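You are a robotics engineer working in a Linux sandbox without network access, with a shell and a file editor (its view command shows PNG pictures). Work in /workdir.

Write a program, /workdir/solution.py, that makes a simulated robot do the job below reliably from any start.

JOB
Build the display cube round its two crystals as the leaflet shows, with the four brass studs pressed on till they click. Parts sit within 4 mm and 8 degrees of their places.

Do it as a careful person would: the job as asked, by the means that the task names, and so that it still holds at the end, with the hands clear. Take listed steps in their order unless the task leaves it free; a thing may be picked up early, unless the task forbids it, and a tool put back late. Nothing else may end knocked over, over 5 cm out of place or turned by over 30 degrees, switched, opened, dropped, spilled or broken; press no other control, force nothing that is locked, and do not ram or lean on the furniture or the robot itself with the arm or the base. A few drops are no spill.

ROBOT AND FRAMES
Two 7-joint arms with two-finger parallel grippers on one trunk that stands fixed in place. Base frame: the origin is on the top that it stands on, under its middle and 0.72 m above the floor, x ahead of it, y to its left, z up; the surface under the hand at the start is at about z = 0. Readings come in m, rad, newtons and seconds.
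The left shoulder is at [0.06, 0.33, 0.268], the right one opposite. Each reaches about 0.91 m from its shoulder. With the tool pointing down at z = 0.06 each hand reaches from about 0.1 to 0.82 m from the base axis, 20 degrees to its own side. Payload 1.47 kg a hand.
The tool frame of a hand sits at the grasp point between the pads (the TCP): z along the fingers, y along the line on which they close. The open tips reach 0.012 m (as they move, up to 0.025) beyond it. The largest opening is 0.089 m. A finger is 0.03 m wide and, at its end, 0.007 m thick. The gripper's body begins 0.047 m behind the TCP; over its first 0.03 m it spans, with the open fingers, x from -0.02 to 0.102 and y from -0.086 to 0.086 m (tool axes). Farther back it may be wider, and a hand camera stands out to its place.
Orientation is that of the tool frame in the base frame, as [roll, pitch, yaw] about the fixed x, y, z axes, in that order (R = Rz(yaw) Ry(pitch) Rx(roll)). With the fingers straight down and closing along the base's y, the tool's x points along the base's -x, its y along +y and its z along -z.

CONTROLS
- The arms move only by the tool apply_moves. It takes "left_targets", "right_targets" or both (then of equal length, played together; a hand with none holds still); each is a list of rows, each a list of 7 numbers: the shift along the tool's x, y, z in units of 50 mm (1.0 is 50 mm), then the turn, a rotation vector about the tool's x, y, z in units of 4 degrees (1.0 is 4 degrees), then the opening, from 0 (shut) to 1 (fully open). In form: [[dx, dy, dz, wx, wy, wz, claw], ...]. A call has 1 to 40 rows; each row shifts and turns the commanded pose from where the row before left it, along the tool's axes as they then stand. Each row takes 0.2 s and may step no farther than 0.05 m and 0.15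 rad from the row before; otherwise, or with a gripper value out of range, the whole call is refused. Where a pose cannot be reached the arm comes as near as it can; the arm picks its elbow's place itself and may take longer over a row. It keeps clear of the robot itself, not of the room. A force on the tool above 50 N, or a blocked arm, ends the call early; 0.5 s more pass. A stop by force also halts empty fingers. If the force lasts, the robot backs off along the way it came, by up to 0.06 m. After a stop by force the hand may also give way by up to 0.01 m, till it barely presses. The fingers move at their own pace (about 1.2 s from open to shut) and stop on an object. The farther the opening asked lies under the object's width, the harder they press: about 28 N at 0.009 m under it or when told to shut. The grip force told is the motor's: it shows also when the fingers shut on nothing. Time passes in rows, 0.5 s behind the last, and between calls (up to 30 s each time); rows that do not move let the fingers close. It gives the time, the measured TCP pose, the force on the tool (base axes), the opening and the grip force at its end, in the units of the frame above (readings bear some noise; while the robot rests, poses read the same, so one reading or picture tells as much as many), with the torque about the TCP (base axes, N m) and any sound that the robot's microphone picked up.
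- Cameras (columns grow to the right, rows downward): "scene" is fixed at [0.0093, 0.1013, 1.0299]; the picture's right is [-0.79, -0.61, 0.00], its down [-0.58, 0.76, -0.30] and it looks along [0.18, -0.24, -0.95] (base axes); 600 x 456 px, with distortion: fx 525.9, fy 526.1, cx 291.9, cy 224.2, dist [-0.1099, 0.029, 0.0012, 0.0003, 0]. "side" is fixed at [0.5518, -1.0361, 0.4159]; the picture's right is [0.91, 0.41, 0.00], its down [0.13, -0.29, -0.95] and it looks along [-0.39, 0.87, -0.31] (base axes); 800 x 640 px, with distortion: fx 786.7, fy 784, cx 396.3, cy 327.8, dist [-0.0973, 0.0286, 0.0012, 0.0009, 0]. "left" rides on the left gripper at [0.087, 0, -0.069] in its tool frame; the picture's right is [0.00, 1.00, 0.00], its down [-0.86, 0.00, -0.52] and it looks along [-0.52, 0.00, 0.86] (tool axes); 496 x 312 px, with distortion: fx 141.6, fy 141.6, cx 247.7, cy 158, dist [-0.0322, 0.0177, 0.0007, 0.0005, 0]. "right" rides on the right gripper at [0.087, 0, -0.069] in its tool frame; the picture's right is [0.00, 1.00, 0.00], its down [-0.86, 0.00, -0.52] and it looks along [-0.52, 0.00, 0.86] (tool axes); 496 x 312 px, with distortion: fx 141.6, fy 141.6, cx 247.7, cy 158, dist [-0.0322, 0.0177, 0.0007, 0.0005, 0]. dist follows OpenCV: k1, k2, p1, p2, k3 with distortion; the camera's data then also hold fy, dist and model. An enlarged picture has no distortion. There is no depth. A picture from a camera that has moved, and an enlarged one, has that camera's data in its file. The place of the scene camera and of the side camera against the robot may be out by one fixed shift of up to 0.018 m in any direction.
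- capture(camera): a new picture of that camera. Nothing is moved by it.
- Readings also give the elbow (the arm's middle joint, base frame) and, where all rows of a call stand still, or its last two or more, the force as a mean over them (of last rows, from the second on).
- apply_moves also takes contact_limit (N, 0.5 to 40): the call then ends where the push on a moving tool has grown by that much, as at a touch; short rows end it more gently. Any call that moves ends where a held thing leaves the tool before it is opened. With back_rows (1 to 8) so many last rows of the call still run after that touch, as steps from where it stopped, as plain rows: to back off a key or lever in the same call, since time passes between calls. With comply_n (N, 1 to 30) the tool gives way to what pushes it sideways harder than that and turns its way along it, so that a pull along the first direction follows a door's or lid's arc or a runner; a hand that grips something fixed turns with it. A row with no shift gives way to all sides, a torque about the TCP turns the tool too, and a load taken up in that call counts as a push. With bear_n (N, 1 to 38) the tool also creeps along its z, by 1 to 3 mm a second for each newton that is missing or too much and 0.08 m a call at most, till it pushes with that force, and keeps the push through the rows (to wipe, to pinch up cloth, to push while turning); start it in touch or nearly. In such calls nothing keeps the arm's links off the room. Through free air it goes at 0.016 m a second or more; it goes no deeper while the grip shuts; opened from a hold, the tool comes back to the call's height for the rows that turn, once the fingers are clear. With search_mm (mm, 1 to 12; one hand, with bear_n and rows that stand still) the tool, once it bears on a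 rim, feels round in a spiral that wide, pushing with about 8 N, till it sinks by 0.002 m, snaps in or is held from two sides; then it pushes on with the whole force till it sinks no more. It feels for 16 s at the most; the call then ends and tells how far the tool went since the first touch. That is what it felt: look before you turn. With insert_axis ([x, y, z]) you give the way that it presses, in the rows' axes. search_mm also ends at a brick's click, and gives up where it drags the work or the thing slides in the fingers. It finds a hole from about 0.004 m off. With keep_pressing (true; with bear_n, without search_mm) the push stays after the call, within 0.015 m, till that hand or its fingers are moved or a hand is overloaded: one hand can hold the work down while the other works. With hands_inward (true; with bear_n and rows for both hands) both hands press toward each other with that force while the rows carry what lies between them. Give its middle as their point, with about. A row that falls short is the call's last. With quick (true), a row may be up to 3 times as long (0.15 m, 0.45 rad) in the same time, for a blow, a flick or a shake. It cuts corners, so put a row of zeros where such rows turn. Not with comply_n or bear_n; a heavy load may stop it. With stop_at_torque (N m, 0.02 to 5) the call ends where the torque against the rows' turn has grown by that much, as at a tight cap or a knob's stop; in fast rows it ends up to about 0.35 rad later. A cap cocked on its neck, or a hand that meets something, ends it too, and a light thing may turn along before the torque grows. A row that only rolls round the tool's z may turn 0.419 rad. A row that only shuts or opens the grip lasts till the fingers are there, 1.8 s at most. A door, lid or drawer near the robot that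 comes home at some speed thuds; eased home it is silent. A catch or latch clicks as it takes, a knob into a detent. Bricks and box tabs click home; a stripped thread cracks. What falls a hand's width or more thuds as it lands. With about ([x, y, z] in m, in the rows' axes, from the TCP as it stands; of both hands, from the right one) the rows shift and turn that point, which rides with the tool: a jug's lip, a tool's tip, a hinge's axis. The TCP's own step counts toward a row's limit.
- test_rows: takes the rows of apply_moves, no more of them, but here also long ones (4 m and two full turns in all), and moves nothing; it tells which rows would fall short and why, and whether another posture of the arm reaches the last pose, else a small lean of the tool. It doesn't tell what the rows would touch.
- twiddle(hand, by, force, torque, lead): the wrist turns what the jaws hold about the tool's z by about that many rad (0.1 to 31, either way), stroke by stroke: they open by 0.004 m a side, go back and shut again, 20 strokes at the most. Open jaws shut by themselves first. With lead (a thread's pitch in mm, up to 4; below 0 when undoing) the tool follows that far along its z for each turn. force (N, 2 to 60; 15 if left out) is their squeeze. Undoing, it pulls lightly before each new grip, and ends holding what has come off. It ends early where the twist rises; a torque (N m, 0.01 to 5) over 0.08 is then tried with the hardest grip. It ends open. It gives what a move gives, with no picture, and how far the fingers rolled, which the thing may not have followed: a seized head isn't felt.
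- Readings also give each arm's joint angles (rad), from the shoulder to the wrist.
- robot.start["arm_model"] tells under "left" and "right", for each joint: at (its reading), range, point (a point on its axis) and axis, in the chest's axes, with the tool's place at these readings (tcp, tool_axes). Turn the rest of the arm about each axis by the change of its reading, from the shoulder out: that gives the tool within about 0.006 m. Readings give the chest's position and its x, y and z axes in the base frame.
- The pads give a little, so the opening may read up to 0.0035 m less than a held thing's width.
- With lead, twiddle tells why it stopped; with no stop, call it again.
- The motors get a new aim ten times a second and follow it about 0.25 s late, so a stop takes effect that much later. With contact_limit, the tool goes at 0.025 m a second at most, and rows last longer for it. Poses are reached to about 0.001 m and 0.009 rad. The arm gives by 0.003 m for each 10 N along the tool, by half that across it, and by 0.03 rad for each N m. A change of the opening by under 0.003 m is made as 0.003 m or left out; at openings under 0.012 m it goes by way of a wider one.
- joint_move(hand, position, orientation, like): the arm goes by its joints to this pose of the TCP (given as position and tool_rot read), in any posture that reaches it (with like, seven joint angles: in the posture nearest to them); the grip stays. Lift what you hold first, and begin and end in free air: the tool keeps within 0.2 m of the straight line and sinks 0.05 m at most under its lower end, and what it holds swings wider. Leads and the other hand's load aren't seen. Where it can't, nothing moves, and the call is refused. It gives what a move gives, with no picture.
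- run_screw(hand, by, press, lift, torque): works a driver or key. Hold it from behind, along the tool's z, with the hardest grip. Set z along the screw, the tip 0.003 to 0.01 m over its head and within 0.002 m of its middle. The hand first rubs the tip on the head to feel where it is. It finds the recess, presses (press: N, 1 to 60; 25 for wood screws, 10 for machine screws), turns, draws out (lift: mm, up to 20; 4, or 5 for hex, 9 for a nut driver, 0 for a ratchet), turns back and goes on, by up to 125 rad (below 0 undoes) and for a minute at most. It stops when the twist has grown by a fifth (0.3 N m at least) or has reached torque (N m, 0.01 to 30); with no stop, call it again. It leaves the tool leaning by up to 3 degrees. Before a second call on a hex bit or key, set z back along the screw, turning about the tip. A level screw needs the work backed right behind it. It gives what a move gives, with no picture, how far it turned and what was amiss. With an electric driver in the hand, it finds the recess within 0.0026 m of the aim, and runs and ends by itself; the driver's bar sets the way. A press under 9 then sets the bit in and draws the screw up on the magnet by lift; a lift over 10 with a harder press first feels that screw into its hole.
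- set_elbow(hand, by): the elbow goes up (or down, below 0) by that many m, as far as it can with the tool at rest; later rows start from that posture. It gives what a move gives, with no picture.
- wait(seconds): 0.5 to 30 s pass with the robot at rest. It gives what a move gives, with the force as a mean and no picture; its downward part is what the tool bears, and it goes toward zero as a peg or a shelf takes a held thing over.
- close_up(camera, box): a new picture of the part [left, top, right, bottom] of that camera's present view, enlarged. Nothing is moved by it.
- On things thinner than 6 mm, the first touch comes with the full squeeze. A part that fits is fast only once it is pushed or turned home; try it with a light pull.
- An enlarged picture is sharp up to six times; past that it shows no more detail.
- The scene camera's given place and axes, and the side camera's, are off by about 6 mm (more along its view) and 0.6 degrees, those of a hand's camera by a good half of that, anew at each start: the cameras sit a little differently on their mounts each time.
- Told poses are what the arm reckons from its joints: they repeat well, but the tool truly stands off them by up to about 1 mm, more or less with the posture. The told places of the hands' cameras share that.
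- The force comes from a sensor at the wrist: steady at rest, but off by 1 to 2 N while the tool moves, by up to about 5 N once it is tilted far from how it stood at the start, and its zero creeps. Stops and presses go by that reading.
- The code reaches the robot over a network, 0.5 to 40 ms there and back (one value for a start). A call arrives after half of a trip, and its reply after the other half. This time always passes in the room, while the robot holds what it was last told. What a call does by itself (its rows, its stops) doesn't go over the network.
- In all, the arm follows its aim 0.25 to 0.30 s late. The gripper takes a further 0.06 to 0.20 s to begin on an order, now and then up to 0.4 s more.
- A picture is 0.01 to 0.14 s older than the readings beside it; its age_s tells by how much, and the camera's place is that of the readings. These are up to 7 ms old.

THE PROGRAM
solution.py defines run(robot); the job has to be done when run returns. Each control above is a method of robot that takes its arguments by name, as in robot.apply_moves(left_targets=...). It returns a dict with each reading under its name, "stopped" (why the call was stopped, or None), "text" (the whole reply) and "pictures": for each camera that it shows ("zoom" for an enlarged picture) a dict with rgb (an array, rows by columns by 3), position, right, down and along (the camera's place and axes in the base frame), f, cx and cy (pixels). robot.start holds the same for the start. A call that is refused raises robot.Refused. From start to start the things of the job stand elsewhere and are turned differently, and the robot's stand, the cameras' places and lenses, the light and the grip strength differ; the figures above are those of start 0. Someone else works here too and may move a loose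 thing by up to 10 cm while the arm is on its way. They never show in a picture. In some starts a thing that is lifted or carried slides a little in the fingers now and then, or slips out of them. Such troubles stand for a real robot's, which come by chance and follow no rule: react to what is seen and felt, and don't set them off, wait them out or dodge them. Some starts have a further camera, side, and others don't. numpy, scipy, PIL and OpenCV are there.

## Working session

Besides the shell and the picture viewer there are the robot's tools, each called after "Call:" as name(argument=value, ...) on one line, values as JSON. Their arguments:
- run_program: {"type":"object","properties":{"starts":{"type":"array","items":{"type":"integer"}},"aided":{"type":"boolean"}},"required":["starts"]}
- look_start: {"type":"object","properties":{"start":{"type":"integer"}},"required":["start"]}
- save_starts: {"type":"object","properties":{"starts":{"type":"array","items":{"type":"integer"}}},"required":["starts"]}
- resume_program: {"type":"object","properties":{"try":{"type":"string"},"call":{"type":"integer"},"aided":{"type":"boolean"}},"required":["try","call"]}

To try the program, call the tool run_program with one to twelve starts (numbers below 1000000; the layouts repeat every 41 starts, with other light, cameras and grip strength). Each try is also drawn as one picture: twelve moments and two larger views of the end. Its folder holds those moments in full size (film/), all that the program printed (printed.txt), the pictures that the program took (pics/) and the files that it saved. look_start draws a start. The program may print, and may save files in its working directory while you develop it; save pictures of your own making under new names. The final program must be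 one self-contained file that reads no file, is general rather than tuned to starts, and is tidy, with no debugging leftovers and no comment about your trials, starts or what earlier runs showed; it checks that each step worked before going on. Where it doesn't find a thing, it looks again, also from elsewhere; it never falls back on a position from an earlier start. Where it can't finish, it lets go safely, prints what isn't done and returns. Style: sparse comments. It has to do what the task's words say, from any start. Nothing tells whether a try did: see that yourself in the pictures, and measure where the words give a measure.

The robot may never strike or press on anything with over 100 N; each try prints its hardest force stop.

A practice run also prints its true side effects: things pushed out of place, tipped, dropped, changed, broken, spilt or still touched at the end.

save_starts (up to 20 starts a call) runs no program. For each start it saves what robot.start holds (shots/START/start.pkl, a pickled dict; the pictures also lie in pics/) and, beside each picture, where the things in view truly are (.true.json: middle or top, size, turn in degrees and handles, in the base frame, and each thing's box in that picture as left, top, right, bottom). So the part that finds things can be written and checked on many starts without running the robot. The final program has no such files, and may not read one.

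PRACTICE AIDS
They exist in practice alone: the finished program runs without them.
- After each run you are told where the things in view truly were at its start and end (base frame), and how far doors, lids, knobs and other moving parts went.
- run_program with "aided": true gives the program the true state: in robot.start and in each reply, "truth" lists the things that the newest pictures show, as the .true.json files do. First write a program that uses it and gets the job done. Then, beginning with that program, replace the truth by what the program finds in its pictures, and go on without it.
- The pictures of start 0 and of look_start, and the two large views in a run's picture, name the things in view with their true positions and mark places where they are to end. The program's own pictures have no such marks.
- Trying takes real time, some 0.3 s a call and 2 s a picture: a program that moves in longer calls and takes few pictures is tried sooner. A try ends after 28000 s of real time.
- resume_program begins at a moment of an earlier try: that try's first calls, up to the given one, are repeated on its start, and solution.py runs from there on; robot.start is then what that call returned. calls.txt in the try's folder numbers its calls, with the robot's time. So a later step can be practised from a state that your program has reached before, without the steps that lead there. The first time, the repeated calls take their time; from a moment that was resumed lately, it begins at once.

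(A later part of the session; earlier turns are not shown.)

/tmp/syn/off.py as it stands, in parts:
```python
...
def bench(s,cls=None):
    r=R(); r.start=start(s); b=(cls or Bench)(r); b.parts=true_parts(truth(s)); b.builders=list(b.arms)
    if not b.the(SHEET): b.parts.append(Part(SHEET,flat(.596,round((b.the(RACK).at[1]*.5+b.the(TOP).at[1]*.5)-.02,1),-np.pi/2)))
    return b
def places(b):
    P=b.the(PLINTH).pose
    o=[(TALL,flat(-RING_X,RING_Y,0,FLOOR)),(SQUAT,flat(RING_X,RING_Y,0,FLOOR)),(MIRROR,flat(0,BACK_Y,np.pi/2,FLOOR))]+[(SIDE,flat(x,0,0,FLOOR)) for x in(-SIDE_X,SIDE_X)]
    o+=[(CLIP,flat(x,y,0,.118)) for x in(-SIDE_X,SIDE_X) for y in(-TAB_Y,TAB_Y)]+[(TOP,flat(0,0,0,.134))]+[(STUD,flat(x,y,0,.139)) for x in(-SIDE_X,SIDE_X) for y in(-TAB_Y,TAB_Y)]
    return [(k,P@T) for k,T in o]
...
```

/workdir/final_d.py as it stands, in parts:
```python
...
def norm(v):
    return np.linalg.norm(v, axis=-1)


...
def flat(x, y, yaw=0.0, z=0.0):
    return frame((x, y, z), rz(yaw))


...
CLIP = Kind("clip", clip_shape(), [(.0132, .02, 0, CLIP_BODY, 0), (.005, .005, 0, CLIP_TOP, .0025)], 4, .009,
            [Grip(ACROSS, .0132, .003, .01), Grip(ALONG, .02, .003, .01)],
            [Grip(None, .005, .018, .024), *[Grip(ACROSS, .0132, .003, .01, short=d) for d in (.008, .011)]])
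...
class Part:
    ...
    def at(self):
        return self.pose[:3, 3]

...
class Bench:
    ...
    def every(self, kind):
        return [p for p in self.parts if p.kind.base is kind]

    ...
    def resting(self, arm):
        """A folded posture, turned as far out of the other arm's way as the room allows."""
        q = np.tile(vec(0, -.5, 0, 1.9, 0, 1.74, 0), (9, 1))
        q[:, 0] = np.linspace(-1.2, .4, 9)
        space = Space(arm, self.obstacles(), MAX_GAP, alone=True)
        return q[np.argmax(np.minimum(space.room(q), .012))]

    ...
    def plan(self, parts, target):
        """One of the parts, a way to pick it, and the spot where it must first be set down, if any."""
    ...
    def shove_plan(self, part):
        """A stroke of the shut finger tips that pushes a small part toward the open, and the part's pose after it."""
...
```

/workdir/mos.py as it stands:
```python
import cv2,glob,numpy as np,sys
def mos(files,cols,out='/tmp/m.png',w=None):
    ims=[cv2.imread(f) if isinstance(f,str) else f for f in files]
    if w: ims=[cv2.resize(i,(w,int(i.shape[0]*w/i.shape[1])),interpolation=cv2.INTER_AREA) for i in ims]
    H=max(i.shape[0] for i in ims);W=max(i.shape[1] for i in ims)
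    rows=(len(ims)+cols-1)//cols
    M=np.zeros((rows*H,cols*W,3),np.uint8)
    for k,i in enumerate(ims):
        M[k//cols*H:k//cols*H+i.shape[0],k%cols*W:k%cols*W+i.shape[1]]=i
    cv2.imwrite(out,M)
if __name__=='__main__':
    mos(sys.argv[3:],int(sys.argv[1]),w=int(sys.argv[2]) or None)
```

Call:
run_program(starts=[194,195,196,197,198,199,200,201,202,203,204,205])

```text
start 194: the program ran to its end; ended at 936 s after 658 calls; force stops 0; side effects: none; picture: runs/052_start194/film.png
truly, at the start (base frame, m): cube plinth middle [0.254, 0.045, 0.02], turned 87.0 degrees; tall crystal middle [0.171, 0.216, 0.035], turned -134.0 degrees; squat crystal middle [0.425, 0.135, 0.022], turned -168.0 degrees; mirror pane middle [0.444, 0.38, 0.066], turned -86.0 degrees; side pane middle [0.292, 0.409, 0.065], turned -86.0 degrees; side pane middle [0.298, 0.33, 0.065], turned -86.0 degrees; chrome clip middle [0.143, 0.112, 0.015], turned -85.0 degrees; chrome clip middle [0.197, -0.299, 0.015], turned 167.0 degrees; chrome clip middle [0.244, -0.093, 0.015], turned 94.0 degrees; chrome clip middle [0.16, -0.195, 0.015], turned -7.0 degrees; top pane middle [0.483, -0.235, 0.014], turned 11.0 degrees; brass stud middle [0.178, -0.157, 0.008], turned 178.0 degrees; brass stud middle [0.383, 0.06, 0.008], turned 47.0 degrees; brass stud middle [0.37, -0.095, 0.008], turned -46.0 degrees; brass stud middle [0.288, -0.248, 0.008], turned 26.0 degrees; display cube leaflet middle [0.596, 0.1, 0.133], turned -90.0 degrees
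truly, at the end (base frame, m): cube plinth middle [0.254, 0.045, 0.02], turned 87.0 degrees; tall crystal middle [0.259, 0.013, 0.053], turned -108.0 degrees; squat crystal middle [0.264, 0.074, 0.04], turned 160.0 degrees; mirror pane middle [0.198, 0.048, 0.074], turned -93.0 degrees; side pane middle [0.258, 0.123, 0.073], turned -93.0 degrees; side pane middle [0.249, -0.033, 0.073], turned 87.0 degrees; chrome clip middle [0.217, -0.031, 0.133], turned 88.0 degrees; chrome clip middle [0.29, 0.121, 0.133], turned 87.0 degrees; chrome clip middle [0.281, -0.035, 0.133], turned 87.0 degrees; chrome clip middle [0.226, 0.125, 0.133], turned -93.0 degrees; top pane middle [0.254, 0.044, 0.148], turned 86.0 degrees; brass stud middle [0.217, -0.031, 0.147], turned 87.0 degrees; brass stud middle [0.226, 0.125, 0.147], turned 42.0 degrees; brass stud middle [0.281, -0.035, 0.147], turned -46.0 degrees; brass stud middle [0.29, 0.121, 0.147], turned 53.0 degrees; short branch middle [0.232, -0.668, 0.037], turned 90.0 degrees
the top pane is not where it was
the cube is built

start 195: the program ran to its end; ended at 887 s after 660 calls; force stops 0; side effects: none; picture: runs/052_start195/film.png
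truly, at the start (base frame, m): cube plinth middle [0.214, 0.117, 0.02], turned -117.0 degrees; tall crystal middle [0.413, -0.089, 0.035], turned 81.0 degrees; squat crystal middle [0.483, 0.334, 0.022], turned 119.0 degrees; mirror pane middle [0.401, 0.394, 0.066], turned -87.0 degrees; side pane middle [0.249, 0.428, 0.065], turned -87.0 degrees; side pane middle [0.253, 0.348, 0.065], turned -87.0 degrees; chrome clip middle [0.403, 0.095, 0.015], turned 147.0 degrees; chrome clip middle [0.253, -0.206, 0.015], turned 174.0 degrees; chrome clip middle [0.171, -0.329, 0.015], turned -4.0 degrees; chrome clip middle [0.145, -0.213, 0.015], turned -10.0 degrees; top pane middle [0.382, -0.212, 0.014], turned -180.0 degrees; brass stud middle [0.202, -0.1, 0.008], turned 38.0 degrees; brass stud middle [0.218, -0.159, 0.008], turned 140.0 degrees; brass stud middle [0.267, -0.062, 0.008], turned -145.0 degrees; brass stud middle [0.075, -0.113, 0.008], turned 71.0 degrees; display cube leaflet middle [0.561, 0.079, 0.133], turned -91.0 degrees
truly, at the end (base frame, m): cube plinth middle [0.214, 0.117, 0.02], turned -117.0 degrees; tall crystal middle [0.221, 0.149, 0.053], turned -157.0 degrees; squat crystal middle [0.194, 0.092, 0.04], turned -28.0 degrees; mirror pane middle [0.264, 0.092, 0.074], turned -117.0 degrees; side pane middle [0.179, 0.047, 0.073], turned -117.0 degrees; side pane middle [0.25, 0.186, 0.073], turned -117.0 degrees; chrome clip middle [0.222, 0.201, 0.133], turned 63.0 degrees; chrome clip middle [0.278, 0.172, 0.133], turned 63.0 degrees; chrome clip middle [0.208, 0.032, 0.133], turned -117.0 degrees; chrome clip middle [0.151, 0.061, 0.133], turned -117.0 degrees; top pane middle [0.214, 0.118, 0.148], turned -117.0 degrees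; brass stud middle [0.278, 0.172, 0.147], turned 72.0 degrees; brass stud middle [0.208, 0.032, 0.147], turned 142.0 degrees; brass stud middle [0.222, 0.201, 0.147], turned 128.0 degrees; brass stud middle [0.151, 0.061, 0.147], turned -15.0 degrees; short branch middle [0.232, -0.668, 0.037], turned 90.0 degrees
the cube is built

start 196: the program ran to its end; ended at 947 s after 656 calls; force stops 0; side effects: none; picture: runs/052_start196/film.png
truly, at the start (base frame, m): cube plinth middle [0.322, 0.32, 0.02], turned -87.0 degrees; tall crystal middle [0.144, 0.214, 0.035], turned -39.0 degrees; squat crystal middle [0.436, 0.296, 0.022], turned 173.0 degrees; mirror pane middle [0.32, 0.573, 0.066], turned -84.0 degrees; side pane middle [0.166, 0.597, 0.065], turned -84.0 degrees; side pane middle [0.174, 0.518, 0.065], turned -84.0 degrees; chrome clip middle [0.218, 0.312, 0.015], turned -111.0 degrees; chrome clip middle [0.135, -0.025, 0.015], turned 102.0 degrees; chrome clip middle [0.205, 0.178, 0.015], turned -175.0 degrees; chrome clip middle [0.11, 0.093, 0.015], turned 176.0 degrees; top pane middle [0.355, -0.035, 0.014], turned 174.0 degrees; brass stud middle [0.364, 0.169, 0.008], turned 57.0 degrees; brass stud middle [0.405, 0.065, 0.008], turned -65.0 degrees; brass stud middle [0.184, 0.049, 0.008], turned 119.0 degrees; brass stud middle [0.285, 0.106, 0.008], turned -21.0 degrees; display cube leaflet middle [0.596, 0.3, 0.133], turned -90.0 degrees
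truly, at the end (base frame, m): cube plinth middle [0.322, 0.32, 0.02], turned -87.0 degrees; tall crystal middle [0.313, 0.35, 0.053], turned 80.0 degrees; squat crystal middle [0.315, 0.289, 0.04], turned -93.0 degrees; mirror pane middle [0.378, 0.323, 0.074], turned -87.0 degrees; side pane middle [0.326, 0.242, 0.073], turned -87.0 degrees; side pane middle [0.317, 0.398, 0.073], turned -87.0 degrees; chrome clip middle [0.358, 0.243, 0.133], turned -87.0 degrees; chrome clip middle [0.349, 0.4, 0.133], turned 93.0 degrees; chrome clip middle [0.294, 0.24, 0.133], turned -87.0 degrees; chrome clip middle [0.285, 0.397, 0.133], turned -87.0 degrees; top pane middle [0.32, 0.321, 0.148], turned -87.0 degrees; brass stud middle [0.285, 0.397, 0.147], turned 90.0 degrees; brass stud middle [0.294, 0.24, 0.147], turned -58.0 degrees; brass stud middle [0.358, 0.243, 0.147], turned 123.0 degrees; brass stud middle [0.349, 0.4, 0.147], turned 43.0 degrees; short branch middle [0.232, -0.552, 0.037], turned -90.0 degrees
the plinth is not where it was
the cube is built

start 197: the program ran to its end; ended at 921 s after 669 calls; force stops 0; side effects: none; picture: runs/052_start197/film.png
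truly, at the start (base frame, m): cube plinth middle [0.235, 0.092, 0.02], turned 167.0 degrees; tall crystal middle [0.208, -0.227, 0.035], turned -90.0 degrees; squat crystal middle [0.409, 0.203, 0.022], turned -174.0 degrees; mirror pane middle [0.394, 0.34, 0.066], turned -94.0 degrees; side pane middle [0.247, 0.39, 0.065], turned -94.0 degrees; side pane middle [0.242, 0.31, 0.065], turned -94.0 degrees; chrome clip middle [0.364, -0.276, 0.015], turned 109.0 degrees; chrome clip middle [0.238, -0.185, 0.015], turned -88.0 degrees; chrome clip middle [0.378, 0.04, 0.015], turned 26.0 degrees; chrome clip middle [0.195, -0.322, 0.015], turned -140.0 degrees; top pane middle [0.375, -0.119, 0.014], turned 179.0 degrees; brass stud middle [0.458, -0.029, 0.008], turned 162.0 degrees; brass stud middle [0.086, -0.018, 0.008], turned 68.0 degrees; brass stud middle [0.38, -0.015, 0.008], turned -19.0 degrees; brass stud middle [0.249, -0.138, 0.008], turned -126.0 degrees; display cube leaflet middle [0.596, 0.1, 0.133], turned -90.0 degrees
truly, at the end (base frame, m): cube plinth middle [0.235, 0.092, 0.02], turned 167.0 degrees; tall crystal middle [0.268, 0.093, 0.053], turned -102.0 degrees; squat crystal middle [0.207, 0.106, 0.04], turned 114.0 degrees; mirror pane middle [0.222, 0.038, 0.074], turned 167.0 degrees; side pane middle [0.159, 0.11, 0.073], turned 167.0 degrees; side pane middle [0.311, 0.074, 0.073], turned -13.0 degrees; chrome clip middle [0.166, 0.14, 0.133], turned -13.0 degrees; chrome clip middle [0.318, 0.105, 0.133], turned -13.0 degrees; chrome clip middle [0.304, 0.043, 0.133], turned -13.0 degrees; chrome clip middle [0.151, 0.078, 0.133], turned -13.0 degrees; top pane middle [0.235, 0.091, 0.148], turned 167.0 degrees; brass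 stud middle [0.318, 0.105, 0.147], turned -178.0 degrees; brass stud middle [0.151, 0.078, 0.147], turned 180.0 degrees; brass stud middle [0.304, 0.043, 0.147], turned -1.0 degrees; brass stud middle [0.166, 0.141, 0.147], turned -139.0 degrees; short branch middle [0.232, -0.668, 0.037], turned 90.0 degrees
the cube is built

start 198: the program ran to its end; ended at 783 s after 559 calls; force stops 0; side effects: none; picture: runs/052_start198/film.png
truly, at the start (base frame, m): cube plinth middle [0.312, 0.0, 0.02], turned -90.0 degrees; tall crystal middle [0.456, -0.12, 0.035], turned -153.0 degrees; squat crystal middle [0.454, -0.003, 0.022], turned -163.0 degrees; mirror pane middle [0.426, 0.285, 0.066], turned -79.0 degrees; side pane middle [0.271, 0.296, 0.065], turned -79.0 degrees; side pane middle [0.286, 0.218, 0.065], turned -79.0 degrees; chrome clip middle [0.133, -0.242, 0.015], turned -19.0 degrees; chrome clip middle [0.216, -0.024, 0.015], turned -64.0 degrees; chrome clip middle [0.137, -0.039, 0.015], turned 176.0 degrees; chrome clip middle [0.096, -0.016, 0.015], turned -147.0 degrees; top pane middle [0.3, -0.218, 0.014], turned -82.0 degrees; brass stud middle [0.265, -0.381, 0.008], turned -48.0 degrees; brass stud middle [0.406, -0.162, 0.008], turned 84.0 degrees; brass stud middle [0.466, -0.069, 0.008], turned 16.0 degrees; brass stud middle [0.065, -0.065, 0.008], turned 136.0 degrees; display cube leaflet middle [0.596, 0.0, 0.133], turned -90.0 degrees
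truly, at the end (base frame, m): cube plinth middle [0.312, 0.0, 0.02], turned -90.0 degrees; tall crystal middle [0.303, 0.03, 0.053], turned 177.0 degrees; squat crystal middle [0.305, -0.031, 0.04], turned 137.0 degrees; mirror pane middle [0.368, 0.001, 0.074], turned -90.0 degrees; side pane middle [0.312, -0.078, 0.073], turned -90.0 degrees; side pane middle [0.312, 0.078, 0.073], turned -90.0 degrees; chrome clip middle [0.344, -0.078, 0.133], turned 90.0 degrees; chrome clip middle [0.28, 0.079, 0.133], turned -90.0 degrees; chrome clip middle [0.344, 0.078, 0.133], turned -90.0 degrees; chrome clip middle [0.28, -0.078, 0.133], turned 89.0 degrees; top pane middle [0.312, -0.001, 0.148], turned -91.0 degrees; brass stud middle [0.28, -0.078, 0.147], turned 11.0 degrees; brass stud middle [0.344, 0.078, 0.147], turned 83.0 degrees; brass stud middle [0.28, 0.079, 0.147], turned 12.0 degrees; brass stud middle [0.344, -0.078, 0.147], turned 45.0 degrees; short branch middle [0.232, -0.768, 0.037], turned 90.0 degrees
the cube is built

start 199: the program ran to its end; ended at 654 s after 431 calls; force stops 0; side effects: none; picture: runs/052_start199/film.png
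truly, at the start (base frame, m): cube plinth middle [0.262, -0.05, 0.02], turned -90.0 degrees; tall crystal middle [0.411, 0.016, 0.035], turned 20.0 degrees; squat crystal middle [0.13, -0.065, 0.022], turned -166.0 degrees; mirror pane middle [0.397, 0.212, 0.066], turned -88.0 degrees; side pane middle [0.246, 0.248, 0.065], turned -88.0 degrees; side pane middle [0.249, 0.168, 0.065], turned -88.0 degrees; chrome clip middle [0.212, -0.29, 0.015], turned 13.0 degrees; chrome clip middle [0.337, -0.18, 0.015], turned -68.0 degrees; chrome clip middle [0.15, -0.327, 0.015], turned 71.0 degrees; chrome clip middle [0.253, -0.193, 0.015], turned 173.0 degrees; top pane middle [0.339, -0.327, 0.014], turned 74.0 degrees; brass stud middle [0.147, -0.138, 0.008], turned 85.0 degrees; brass stud middle [0.138, 0.009, 0.008], turned 77.0 degrees; brass stud middle [-0.012, -0.143, 0.008], turned 4.0 degrees; brass stud middle [0.401, -0.076, 0.008], turned -138.0 degrees; display cube leaflet middle [0.546, -0.05, 0.133], turned -90.0 degrees
truly, at the end (base frame, m): cube plinth middle [0.262, -0.05, 0.02], turned -90.0 degrees; tall crystal middle [0.254, -0.018, 0.053], turned 110.0 degrees; squat crystal middle [0.253, -0.081, 0.04], turned 104.0 degrees; mirror pane middle [0.318, -0.05, 0.074], turned -90.0 degrees; side pane middle [0.262, -0.128, 0.073], turned -90.0 degrees; side pane middle [0.262, 0.028, 0.073], turned -90.0 degrees; chrome clip middle [0.231, -0.127, 0.133], turned -89.0 degrees; chrome clip middle [0.293, 0.028, 0.133], turned -90.0 degrees; chrome clip middle [0.135, -0.354, 0.015], turned 37.0 degrees; chrome clip middle [0.23, 0.028, 0.133], turned -90.0 degrees; top pane middle [0.339, -0.327, 0.014], turned 74.0 degrees; brass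 stud middle [0.147, -0.138, 0.008], turned 85.0 degrees; brass stud middle [0.138, 0.009, 0.008], turned 77.0 degrees; brass stud middle [-0.012, -0.143, 0.008], turned 4.0 degrees; brass stud middle [0.401, -0.076, 0.008], turned -138.0 degrees
the clip is not where it was
stopped: no hand can take the clip
not done: clip, top pane, stud, stud, stud, stud

start 200: the program ran to its end; ended at 944 s after 648 calls; force stops 0; side effects: none; picture: runs/052_start200/film.png
truly, at the start (base frame, m): cube plinth middle [0.295, 0.225, 0.02], turned -96.0 degrees; tall crystal middle [0.431, 0.235, 0.035], turned -10.0 degrees; squat crystal middle [0.422, 0.099, 0.022], turned 178.0 degrees; mirror pane middle [0.346, 0.478, 0.066], turned -92.0 degrees; side pane middle [0.198, 0.525, 0.065], turned -92.0 degrees; side pane middle [0.194, 0.445, 0.065], turned -92.0 degrees; chrome clip middle [0.161, 0.139, 0.015], turned 129.0 degrees; chrome clip middle [0.394, -0.18, 0.015], turned 106.0 degrees; chrome clip middle [0.408, 0.158, 0.015], turned -89.0 degrees; chrome clip middle [0.229, -0.133, 0.015], turned -14.0 degrees; top pane middle [0.403, -0.049, 0.014], turned -108.0 degrees; brass stud middle [0.285, -0.003, 0.008], turned -74.0 degrees; brass stud middle [0.223, -0.048, 0.008], turned 110.0 degrees; brass stud middle [0.16, 0.291, 0.008], turned 28.0 degrees; brass stud middle [0.454, 0.172, 0.008], turned 110.0 degrees; display cube leaflet middle [0.596, 0.2, 0.133], turned -90.0 degrees
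truly, at the end (base frame, m): cube plinth middle [0.295, 0.225, 0.02], turned -96.0 degrees; tall crystal middle [0.29, 0.256, 0.053], turned 14.0 degrees; squat crystal middle [0.284, 0.196, 0.04], turned 173.0 degrees; mirror pane middle [0.35, 0.22, 0.074], turned -96.0 degrees; side pane middle [0.287, 0.148, 0.073], turned -96.0 degrees; side pane middle [0.302, 0.303, 0.073], turned -96.0 degrees; chrome clip middle [0.333, 0.3, 0.133], turned 85.0 degrees; chrome clip middle [0.318, 0.144, 0.133], turned 84.0 degrees; chrome clip middle [0.27, 0.306, 0.133], turned -95.0 degrees; chrome clip middle [0.255, 0.15, 0.133], turned -96.0 degrees; top pane middle [0.295, 0.226, 0.148], turned -95.0 degrees; brass stud middle [0.333, 0.3, 0.147], turned -51.0 degrees; brass stud middle [0.255, 0.15, 0.147], turned 134.0 degrees; brass stud middle [0.318, 0.144, 0.147], turned 140.0 degrees; brass stud middle [0.27, 0.306, 0.147], turned 108.0 degrees; short branch middle [0.232, -0.652, 0.037], turned -90.0 degrees
the cube is built

start 201: the program ran to its end; ended at 957 s after 636 calls; force stops 0; side effects: none; picture: runs/052_start201/film.png
truly, at the start (base frame, m): cube plinth middle [0.349, -0.079, 0.02], turned 69.0 degrees; tall crystal middle [0.336, 0.086, 0.035], turned 123.0 degrees; squat crystal middle [0.199, -0.127, 0.022], turned -57.0 degrees; mirror pane middle [0.36, 0.277, 0.066], turned -93.0 degrees; side pane middle [0.212, 0.325, 0.065], turned -93.0 degrees; side pane middle [0.208, 0.245, 0.065], turned -93.0 degrees; chrome clip middle [0.056, -0.101, 0.015], turned -105.0 degrees; chrome clip middle [0.142, -0.179, 0.015], turned -166.0 degrees; chrome clip middle [0.275, -0.243, 0.015], turned 20.0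 degrees; chrome clip middle [0.277, 0.07, 0.015], turned 55.0 degrees; top pane middle [0.393, -0.323, 0.014], turned -91.0 degrees; brass stud middle [0.194, 0.013, 0.008], turned 106.0 degrees; brass stud middle [0.209, -0.302, 0.008], turned 38.0 degrees; brass stud middle [0.266, -0.4, 0.008], turned -168.0 degrees; brass stud middle [0.235, -0.236, 0.008], turned -122.0 degrees; display cube leaflet middle [0.586, -0.016, 0.133], turned -92.0 degrees
truly, at the end (base frame, m): cube plinth middle [0.349, -0.079, 0.02], turned 69.0 degrees; tall crystal middle [0.346, -0.11, 0.053], turned 131.0 degrees; squat crystal middle [0.368, -0.052, 0.04], turned 12.0 degrees; mirror pane middle [0.297, -0.058, 0.074], turned -111.0 degrees; side pane middle [0.377, -0.005, 0.073], turned -111.0 degrees; side pane middle [0.321, -0.151, 0.073], turned -111.0 degrees; chrome clip middle [0.351, -0.163, 0.133], turned 68.0 degrees; chrome clip middle [0.407, -0.017, 0.133], turned 69.0 degrees; chrome clip middle [0.348, 0.007, 0.133], turned -111.0 degrees; chrome clip middle [0.291, -0.14, 0.133], turned 68.0 degrees; top pane middle [0.348, -0.078, 0.148], turned -111.0 degrees; brass stud middle [0.351, -0.163, 0.147], turned 114.0 degrees; brass stud middle [0.348, 0.007, 0.147], turned -75.0 degrees; brass stud middle [0.407, -0.017, 0.147], turned -152.0 degrees; brass stud middle [0.291, -0.14, 0.147], turned -143.0 degrees; short branch middle [0.232, -0.768, 0.037], turned 90.0 degrees
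the top pane is not where it was
the stud has slipped out of the fingers
the cube is built

start 202: the program ran to its end; ended at 900 s after 622 calls; force stops 0; side effects: none; picture: runs/052_start202/film.png
truly, at the start (base frame, m): cube plinth middle [0.322, 0.114, 0.02], turned -82.0 degrees; tall crystal middle [0.422, -0.286, 0.035], turned -25.0 degrees; squat crystal middle [0.449, 0.145, 0.022], turned 62.0 degrees; mirror pane middle [0.428, 0.385, 0.066], turned -86.0 degrees; side pane middle [0.276, 0.416, 0.065], turned -86.0 degrees; side pane middle [0.281, 0.336, 0.065], turned -86.0 degrees; chrome clip middle [0.467, 0.071, 0.015], turned -127.0 degrees; chrome clip middle [0.259, -0.021, 0.015], turned 127.0 degrees; chrome clip middle [0.114, 0.043, 0.015], turned -168.0 degrees; chrome clip middle [0.528, -0.149, 0.015], turned -127.0 degrees; top pane middle [0.387, -0.132, 0.014], turned -93.0 degrees; brass stud middle [0.203, -0.094, 0.008], turned 96.0 degrees; brass stud middle [0.176, 0.106, 0.008], turned -33.0 degrees; brass stud middle [0.437, 0.017, 0.008], turned 132.0 degrees; brass stud middle [0.25, -0.085, 0.008], turned 45.0 degrees; display cube leaflet middle [0.596, 0.1, 0.133], turned -90.0 degrees
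truly, at the end (base frame, m): cube plinth middle [0.322, 0.114, 0.02], turned -82.0 degrees; tall crystal middle [0.31, 0.143, 0.053], turned 13.0 degrees; squat crystal middle [0.317, 0.083, 0.04], turned 10.0 degrees; mirror pane middle [0.377, 0.122, 0.074], turned -82.0 degrees; side pane middle [0.333, 0.037, 0.073], turned 98.0 degrees; side pane middle [0.311, 0.192, 0.073], turned -82.0 degrees; chrome clip middle [0.342, 0.196, 0.133], turned 97.0 degrees; chrome clip middle [0.279, 0.187, 0.133], turned -82.0 degrees; chrome clip middle [0.364, 0.041, 0.133], turned -82.0 degrees; chrome clip middle [0.301, 0.033, 0.133], turned -82.0 degrees; top pane middle [0.321, 0.115, 0.148], turned -82.0 degrees; brass stud middle [0.301, 0.033, 0.147], turned 104.0 degrees; brass stud middle [0.279, 0.187, 0.147], turned -54.0 degrees; brass stud middle [0.342, 0.196, 0.147], turned 111.0 degrees; brass stud middle [0.364, 0.041, 0.147], turned 83.0 degrees; short branch middle [0.232, -0.668, 0.037], turned 90.0 degrees
the cube is built

start 203: the program ran to its end; ended at 869 s after 607 calls; force stops 0; side effects: none; picture: runs/052_start203/film.png
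truly, at the start (base frame, m): cube plinth middle [0.232, 0.121, 0.02], turned 11.0 degrees; tall crystal middle [0.466, 0.0, 0.035], turned -99.0 degrees; squat crystal middle [0.409, 0.155, 0.022], turned -74.0 degrees; mirror pane middle [0.421, 0.36, 0.066], turned -96.0 degrees; side pane middle [0.276, 0.416, 0.065], turned -96.0 degrees; side pane middle [0.267, 0.336, 0.065], turned -96.0 degrees; chrome clip middle [0.317, -0.221, 0.015], turned -155.0 degrees; chrome clip middle [0.313, -0.139, 0.015], turned 169.0 degrees; chrome clip middle [0.064, 0.081, 0.015], turned -28.0 degrees; chrome clip middle [0.403, 0.03, 0.015], turned -91.0 degrees; top pane middle [0.464, -0.233, 0.014], turned 136.0 degrees; brass stud middle [0.344, -0.009, 0.008], turned 83.0 degrees; brass stud middle [0.23, -0.146, 0.008], turned -78.0 degrees; brass stud middle [0.104, -0.16, 0.008], turned -17.0 degrees; brass stud middle [0.241, -0.09, 0.008], turned -176.0 degrees; display cube leaflet middle [0.596, 0.1, 0.133], turned -90.0 degrees
truly, at the end (base frame, m): cube plinth middle [0.232, 0.121, 0.02], turned 11.0 degrees; tall crystal middle [0.202, 0.106, 0.053], turned -88.0 degrees; squat crystal middle [0.263, 0.118, 0.04], turned -63.0 degrees; mirror pane middle [0.221, 0.175, 0.074], turned 11.0 degrees; side pane middle [0.308, 0.135, 0.073], turned -169.0 degrees; side pane middle [0.156, 0.105, 0.073], turned -169.0 degrees; chrome clip middle [0.302, 0.167, 0.133], turned -169.0 degrees; chrome clip middle [0.162, 0.073, 0.133], turned 11.0 degrees; chrome clip middle [0.314, 0.104, 0.133], turned 11.0 degrees; chrome clip middle [0.149, 0.136, 0.133], turned 11.0 degrees; top pane middle [0.232, 0.12, 0.148], turned -168.0 degrees; brass stud middle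 [0.162, 0.073, 0.147], turned 125.0 degrees; brass stud middle [0.302, 0.167, 0.147], turned -37.0 degrees; brass stud middle [0.314, 0.104, 0.147], turned -6.0 degrees; brass stud middle [0.149, 0.136, 0.147], turned 45.0 degrees; short branch middle [0.232, -0.668, 0.037], turned 90.0 degrees
the cube is built

start 204: the program ran to its end; ended at 1094 s after 700 calls; force stops 0; side effects: none; picture: runs/052_start204/film.png
truly, at the start (base frame, m): cube plinth middle [0.205, 0.205, 0.02], turned 83.0 degrees; tall crystal middle [0.337, 0.142, 0.035], turned -139.0 degrees; squat crystal middle [0.422, 0.282, 0.022], turned -40.0 degrees; mirror pane middle [0.354, 0.447, 0.066], turned -96.0 degrees; side pane middle [0.209, 0.502, 0.065], turned -96.0 degrees; side pane middle [0.201, 0.423, 0.065], turned -96.0 degrees; chrome clip middle [0.455, 0.178, 0.015], turned -70.0 degrees; chrome clip middle [0.338, 0.044, 0.015], turned 166.0 degrees; chrome clip middle [0.399, 0.163, 0.015], turned -119.0 degrees; chrome clip middle [0.269, -0.202, 0.015], turned 23.0 degrees; top pane middle [0.483, -0.149, 0.014], turned 100.0 degrees; brass stud middle [0.067, 0.143, 0.008], turned -128.0 degrees; brass stud middle [0.351, 0.202, 0.008], turned -54.0 degrees; brass stud middle [0.267, 0.019, 0.008], turned -25.0 degrees; brass stud middle [0.443, 0.05, 0.008], turned 2.0 degrees; display cube leaflet middle [0.596, 0.2, 0.133], turned -90.0 degrees
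truly, at the end (base frame, m): cube plinth middle [0.205, 0.205, 0.02], turned 83.0 degrees; tall crystal middle [0.209, 0.174, 0.053], turned -115.0 degrees; squat crystal middle [0.217, 0.234, 0.04], turned 41.0 degrees; mirror pane middle [0.15, 0.212, 0.074], turned 83.0 degrees; side pane middle [0.215, 0.282, 0.073], turned -97.0 degrees; side pane middle [0.196, 0.128, 0.073], turned -97.0 degrees; chrome clip middle [0.183, 0.286, 0.133], turned 83.0 degrees; chrome clip middle [0.164, 0.132, 0.133], turned -97.0 degrees; chrome clip middle [0.227, 0.124, 0.133], turned -97.0 degrees; chrome clip middle [0.247, 0.278, 0.133], turned 83.0 degrees; top pane middle [0.205, 0.205, 0.148], turned 83.0 degrees; brass stud middle [0.247, 0.278, 0.147], turned 130.0 degrees; brass stud middle [0.227, 0.124, 0.147], turned -60.0 degrees; brass stud middle [0.164, 0.132, 0.147], turned -18.0 degrees; brass stud middle [0.183, 0.286, 0.147], turned 100.0 degrees; short branch middle [0.232, -0.652, 0.037], turned -90.0 degrees
the clip has slipped out of the fingers
the stud has slipped out of the fingers
the stud is not where it was
the stud is not where it was
the cube is built

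start 205: the program ran to its end; ended at 1217 s after 811 calls; force stops 0; side effects: none; picture: runs/052_start205/film.png
truly, at the start (base frame, m): cube plinth middle [0.277, -0.088, 0.02], turned -176.0 degrees; tall crystal middle [0.207, -0.242, 0.035], turned -75.0 degrees; squat crystal middle [0.434, 0.014, 0.022], turned 76.0 degrees; mirror pane middle [0.33, 0.161, 0.066], turned -83.0 degrees; side pane middle [0.176, 0.183, 0.065], turned -83.0 degrees; side pane middle [0.186, 0.104, 0.065], turned -83.0 degrees; chrome clip middle [0.073, -0.163, 0.015], turned 109.0 degrees; chrome clip middle [0.148, -0.245, 0.015], turned -45.0 degrees; chrome clip middle [0.249, -0.514, 0.015], turned 155.0 degrees; chrome clip middle [0.207, -0.306, 0.015], turned -58.0 degrees; top pane middle [0.384, -0.351, 0.014], turned 89.0 degrees; brass stud middle [0.279, -0.436, 0.008], turned 59.0 degrees; brass stud middle [0.355, -0.199, 0.008], turned -135.0 degrees; brass stud middle [0.155, -0.317, 0.008], turned -16.0 degrees; brass stud middle [0.164, -0.358, 0.008], turned -150.0 degrees; display cube leaflet middle [0.587, -0.097, 0.133], turned -89.0 degrees
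truly, at the end (base frame, m): cube plinth middle [0.277, -0.088, 0.02], turned -176.0 degrees; tall crystal middle [0.307, -0.077, 0.053], turned -40.0 degrees; squat crystal middle [0.245, -0.082, 0.04], turned 80.0 degrees; mirror pane middle [0.281, -0.144, 0.074], turned -176.0 degrees; side pane middle [0.198, -0.094, 0.073], turned 4.0 degrees; side pane middle [0.354, -0.082, 0.073], turned -176.0 degrees; chrome clip middle [0.196, -0.061, 0.133], turned -176.0 degrees; chrome clip middle [0.2, -0.125, 0.133], turned -176.0 degrees; chrome clip middle [0.352, -0.05, 0.133], turned 4.0 degrees; chrome clip middle [0.357, -0.114, 0.133], turned -175.0 degrees; top pane middle [0.277, -0.088, 0.148], turned -177.0 degrees; brass stud middle [0.357, -0.114, 0.147], turned 139.0 degrees; brass stud middle [0.352, -0.05, 0.147], turned -130.0 degrees; brass stud middle [0.196, -0.061, 0.147], turned -41.0 degrees; brass stud middle [0.2, -0.125, 0.147], turned -22.0 degrees
the clip has slipped out of the fingers
the stud has slipped out of the fingers
the stud is not where it was
the stud is not where it was
the stud is not where it was
the stud is not where it was
the cube is built
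```

```bash
cd /workdir; tail -42 runs/052_start199/calls.txt | tr '\n' ';'; python3 - <<'E'
import glob,os
fs=sorted(glob.glob('runs/052_start199/pics/*.png'),key=lambda f:int(os.path.basename(f).split('_')[0]))
print(' '.join(os.path.basename(f) for f in fs[-20:]))
open('/tmp/fs','w').write(' '.join(fs[-16:]))
E
python3 mos.py 4 400 $(cat /tmp/fs); cat off.py | head -70
```

```text
390 552.7 s apply_moves;391 552.7 s close_up;392 554.1 s apply_moves;393 555.2 s apply_moves;394 556.4 s apply_moves;395 557.5 s apply_moves;396 558.7 s apply_moves;397 559.9 s apply_moves;398 561.0 s apply_moves;399 562.4 s apply_moves;400 563.5 s apply_moves;401 564.9 s apply_moves;402 566.3 s apply_moves;403 568.0 s apply_moves;404 568.0 s close_up;405 585.9 s apply_moves;406 587.2 s joint_move;407 588.7 s joint_move;408 590.2 s joint_move;409 591.8 s joint_move;410 593.2 s joint_move;411 596.2 s apply_moves;412 601.0 s apply_moves;413 601.8 s apply_moves;414 603.5 s apply_moves;415 605.3 s apply_moves;416 607.7 s apply_moves;417 608.9 s joint_move;418 608.9 s close_up;419 612.0 s apply_moves;420 613.7 s joint_move;421 613.7 s capture;422 613.8 s close_up;423 613.8 s close_up;424 613.8 s close_up;425 613.9 s close_up;426 616.8 s joint_move;427 616.9 s close_up;428 649.0 s joint_move;429 650.6 s joint_move;430 652.3 s joint_move;431 653.9 s joint_move;388_zoom.png 396_zoom.png 402_zoom.png 406_zoom.png 410_zoom.png 419_zoom.png 423_zoom.png 427_zoom.png 428_zoom.png 430_zoom.png 431_zoom.png 434_zoom.png 448_zoom.png 463_zoom.png 466_right.png 467_zoom.png 468_zoom.png 469_zoom.png 470_zoom.png 472_zoom.png
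import time,sys
from dev import *
import lib
from lib import *
class R: pass
NAMES={'cube plinth':PLINTH,'tall crystal':TALL,'squat crystal':SQUAT,'mirror pane':MIRROR,'side pane':SIDE,'chrome clip':CLIP,'top pane':TOP,'brass stud':STUD,'display cube leaflet':SHEET,'pane holder':RACK}
def true_parts(th):
    P=[]
    for t in th:
        k=NAMES.get(t['name'])
        if k is None or any(p.kind is k and norm(p.at[:2]-t['centre'][:2])<.005 for p in P): continue
        P.append(Part(k,flat(*t['centre'][:2],np.radians(t['yaw'])+(np.pi/2 if k is MIRROR else 0),t['foot_top_z'][0])))
    g=lambda k:[p for p in P if p.kind is k]
    if not g(RACK):
        m=g(MIRROR)[0]; d=m.pose[:3,0]*np.sign(m.pose[:3,0]@(m.at-g(SIDE)[0].at)); c=m.at-.1*d
        P.append(Part(RACK,flat(c[0],c[1],np.arctan2(d[1],d[0])-np.pi/2)))
    return P
def bench(s,cls=None):
    r=R(); r.start=start(s); b=(cls or Bench)(r); b.parts=true_parts(truth(s)); b.builders=list(b.arms)
    if not b.the(SHEET): b.parts.append(Part(SHEET,flat(.596,round((b.the(RACK).at[1]*.5+b.the(TOP).at[1]*.5)-.02,1),-np.pi/2)))
    return b
def places(b):
    P=b.the(PLINTH).pose
    o=[(TALL,flat(-RING_X,RING_Y,0,FLOOR)),(SQUAT,flat(RING_X,RING_Y,0,FLOOR)),(MIRROR,flat(0,BACK_Y,np.pi/2,FLOOR))]+[(SIDE,flat(x,0,0,FLOOR)) for x in(-SIDE_X,SIDE_X)]
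    o+=[(CLIP,flat(x,y,0,.118)) for x in(-SIDE_X,SIDE_X) for y in(-TAB_Y,TAB_Y)]+[(TOP,flat(0,0,0,.134))]+[(STUD,flat(x,y,0,.139)) for x in(-SIDE_X,SIDE_X) for y in(-TAB_Y,TAB_Y)]
    return [(k,P@T) for k,T in o]
if __name__=='__main__':
  for s in map(int,sys.argv[1:]):
    b=bench(s,Job); t0=time.time(); out=[]
    for a in b.arms: a.q=b.resting(a)
    ns=[len(b.stations(a)) for a in b.arms]; b.builders=[a for a,n in zip(b.arms,ns) if n>=4]; out.append(str(ns))
    for k,T in places(b):
        ps=sorted([p for p in b.every(k) if not p.placed],key=lambda p:norm(p.at-T[:3,3])); p=ps[0]
        try: p,w,spot=b.plan(ps,T); tag=('' if spot is None else '*')+('W' if w.opening>.08 else '')+('!' if w.opening-w.grip.width<.01 else '')+('p' if w.grip in k.spare_grips else '')
        except Trouble: w=None
        out.append(f"{k.name[0]}{tag}{w.arm.name[0].upper()}{w.tilt or ''}" if w else f"{k.name[:2]}:FAIL{p.at[:2].round(3)}")
        p.pose,p.placed=T,True
    print(s,' '.join(out),'%.0fs'%(time.time()-t0),flush=True)
def kept(run,s,n,b):
    arms={a.name:a for a in b.arms}; out=[]
    for d,hand,table in pickle.load(open(f'/workdir/runs/{run:03d}_start{s}/look{n}.pkl','rb')):
        v=View.__new__(View); v.__dict__.update(d); v.cache={}; v.arm=arms.get(hand); op=v.open
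        l=Look(v,vec([0,0,9,0]),table); v.open=op; out.append(l)
    return out
```

View /tmp/m.png

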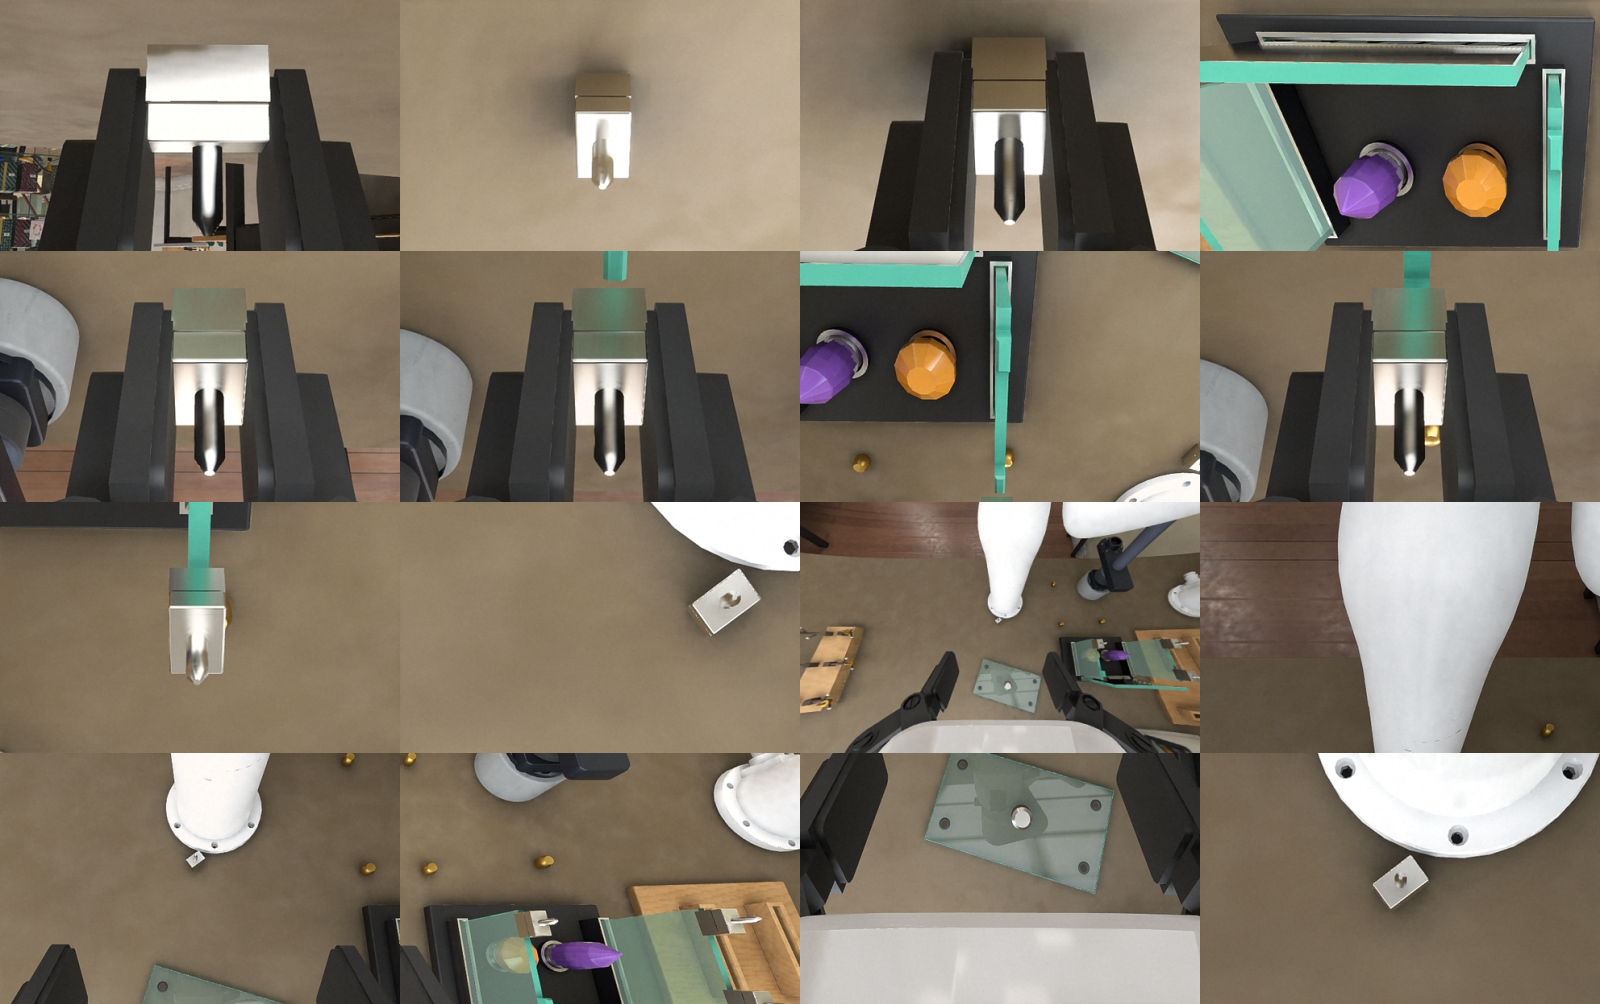

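View /workdir/runs/052_start199/film.png

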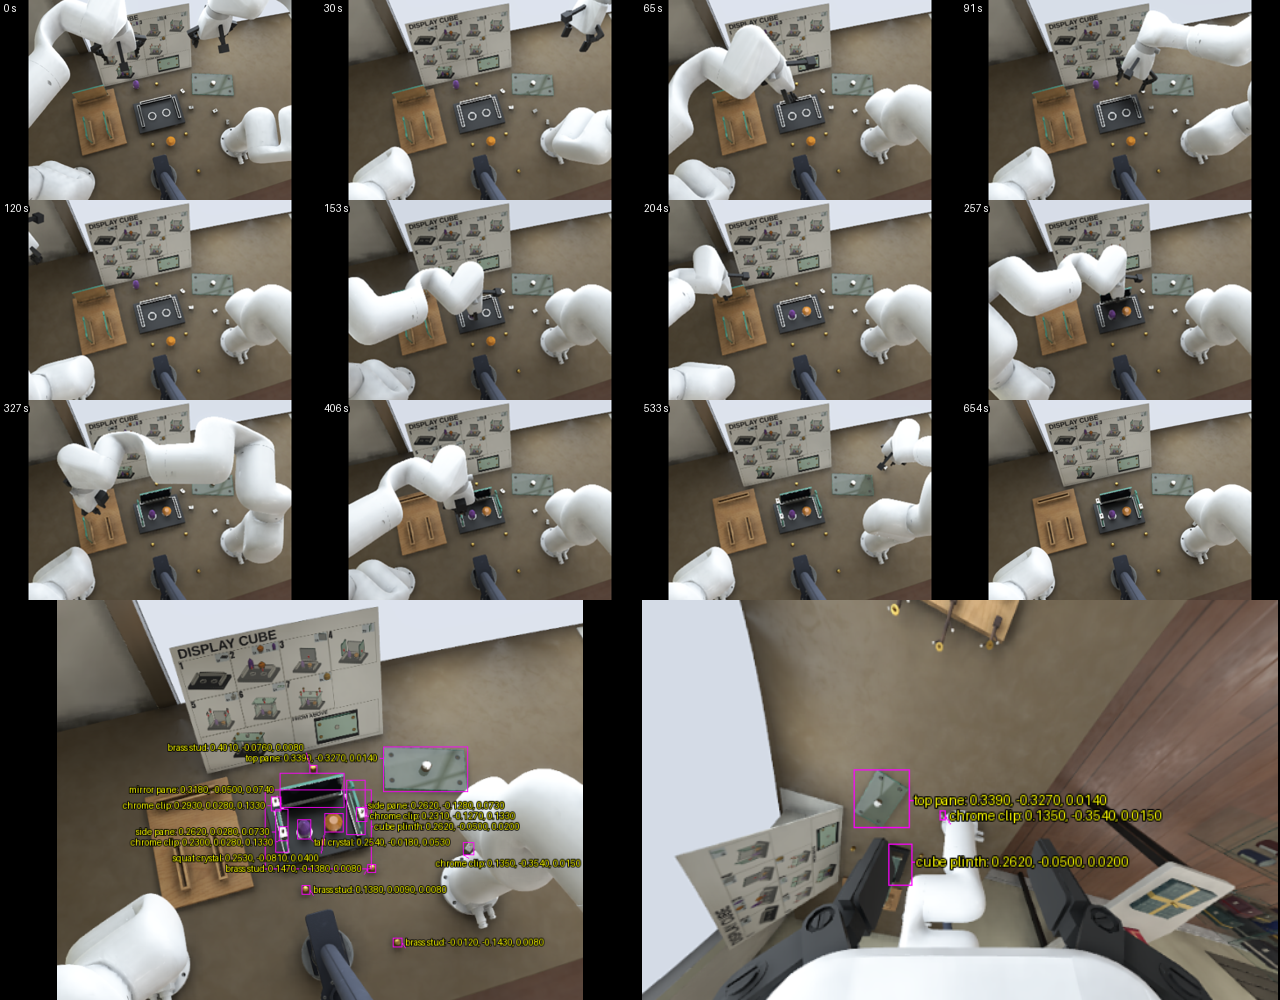

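```bash
cd /workdir && cp final_d.py lib.py && cat > f35.py <<'E'
from off import *
def scene(x,y,yaw):
    b=bench(35,Job)
    for a in b.arms: a.q=b.resting(a)
    pl=places(b); c=min(b.every(CLIP),key=lambda p:norm(p.at[:2]-[.15,-.327]))
    for k,T in pl[:8]:
        p=next(p for p in b.every(k) if not p.placed and p is not c); p.pose,p.placed=T,True
    c.pose=flat(x,y,np.radians(yaw)); return b,c,pl[8][1]
if __name__=='__main__':
  b,c,T=scene(.15,-.327,71); print([a.kin.shoulder for a in b.arms])
  for x,y,yaw in [(.15,-.327,71),(.149,-.327,71),(.148,-.327,71),(.135,-.354,37)]:
    b,c,T=scene(x,y,yaw); t=time.time()
    try:
        p,w,spot=b.plan([c],T); print(x,y,w.arm.name,w.grip,round(np.degrees(w.yaw)),w.tilt,w.opening,time.time()-t)
    except OutOfReach:
        s=b.shove_plan(c); print(x,y,'no grip',time.time()-t)
        if s: print(s[0].name,s[2][:3,3].round(4),s[3][:3,3].round(4),s[4][:3,3].round(4),s[2][:3,:3].round(2))
E
timeout 300 python3 f35.py; for r in runs/*start35 runs/*start76 runs/*start158; do echo $r $(grep -h -E "shove|^pick clip" $r/log.txt 2>/dev/null | cut -c1-70 | tr '\n' ';'); done
```

```text
[array([0.06 , 0.33 , 0.268]), array([ 0.06 , -0.33 ,  0.268])]
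0.15 -0.327 right Grip(yaw=1.5707963267948966, width=0.0132, tips=0.003, hold=0.01, corner=False, short=0.011, tab=None, give=0.004, roll=0.0) 270 0.8 0.022199999999999998 4.359771966934204
0.149 -0.327 right Grip(yaw=1.5707963267948966, width=0.0132, tips=0.003, hold=0.01, corner=False, short=0.011, tab=None, give=0.004, roll=0.0) 270 0.95 0.022199999999999998 3.5650506019592285
0.148 -0.327 right Grip(yaw=1.5707963267948966, width=0.0132, tips=0.003, hold=0.01, corner=False, short=0.011, tab=None, give=0.004, roll=0.0) 270 1.1 0.022199999999999998 3.7226016521453857
0.135 -0.354 no grip 100.69970917701721
runs/030_start35 shove squat crystal right [122.3 -119.4 0.0 | 0.0 -0.0 63.5] [143.4 -6; shoved [104.1 -160.6 30.8 | -179.9 -37.2 -110.3] [ 0.4 -0.5 -0.2] No;pick clip 0 left -0.2 0.0132 0.016 [] 667.0;pick clip 0 left -0.2 0.0132 0.016 [] 723.3;pick clip 0 right -0.2 0.02 0.016 relay [] 758.2;pick clip 0 right 0 0.0132 0.016 [] 797.7;pick clip 0 right -0.65 0.02 0.016 relay [] 834.9;pick clip 0 right 0 0.0132 0.016 [] 867.0;pick clip 0 right 1.1 0.0132 0.009 relay [] 904.6;pick clip 0 right 0 0.0132 0.016 [] 942.5;
runs/028_start76 pick clip 0 right 0.8 0.005 0.084 relay [] 71.4;pick clip 0 right 0.95 0.005 0.084 relay [] 115.5;pick clip 0 right 0.95 0.005 0.084 relay [] 155.4;pick clip 0 right 1.1 0.005 0.084 relay [] 198.4;pick clip 0 left 0.95 0.005 0.084 relay [] 236.7;pick clip 0 left -0.65 0.005 0.084 relay [] 278.3;pick clip 0 left 1.1 0.005 0.084 relay [] 316.9;pick clip 0 left -0.2 0.0132 0.016 [] 606.7;pick clip 0 right -0.2 0.02 0.016 relay [] 652.3;pick clip 0 right 0 0.0132 0.016 [] 687.5;pick clip 0 right -0.65 0.02 0.016 relay [] 731.3;pick clip 0 right -0.2 0.0132 0.016 [] 763.1;
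runs/029_start76 pick clip 0 left -0.2 0.0132 0.016 [] 365.2;pick clip 0 right -0.2 0.02 0.016 relay [] 413.2;pick clip 0 right 0 0.0132 0.016 [] 449.6;pick clip 0 right -0.65 0.02 0.016 relay [] 487.5;pick clip 0 right -0.2 0.0132 0.016 [] 519.6;shove clip right [148.5 -325.4 0.0 | 0.0 -0.0 70.8] [168.8 -292.8 26.0; shoved [169.3 -369.2 25.8 | -179.9 -63.0 -169.9] [ 0.8 0.5 -2.1] No;
runs/034_start158 pick clip 0 left -0.2 0.0132 0.016 [] 343.2;pick clip 0 right -0.2 0.02 0.016 relay [] 389.4;pick clip 0 right 0 0.0132 0.016 [] 423.5;pick clip 0 right -0.65 0.02 0.016 relay [] 466.5;pick clip 0 right -0.2 0.0132 0.016 [] 498.4;pick clip 0 right -0.2 0.0132 0.016 [] 503.0;pick clip 0 right 1.1 0.0132 0.009 relay [] 532.5;pick clip 0 right 0 0.0132 0.016 [] 565.1;
```

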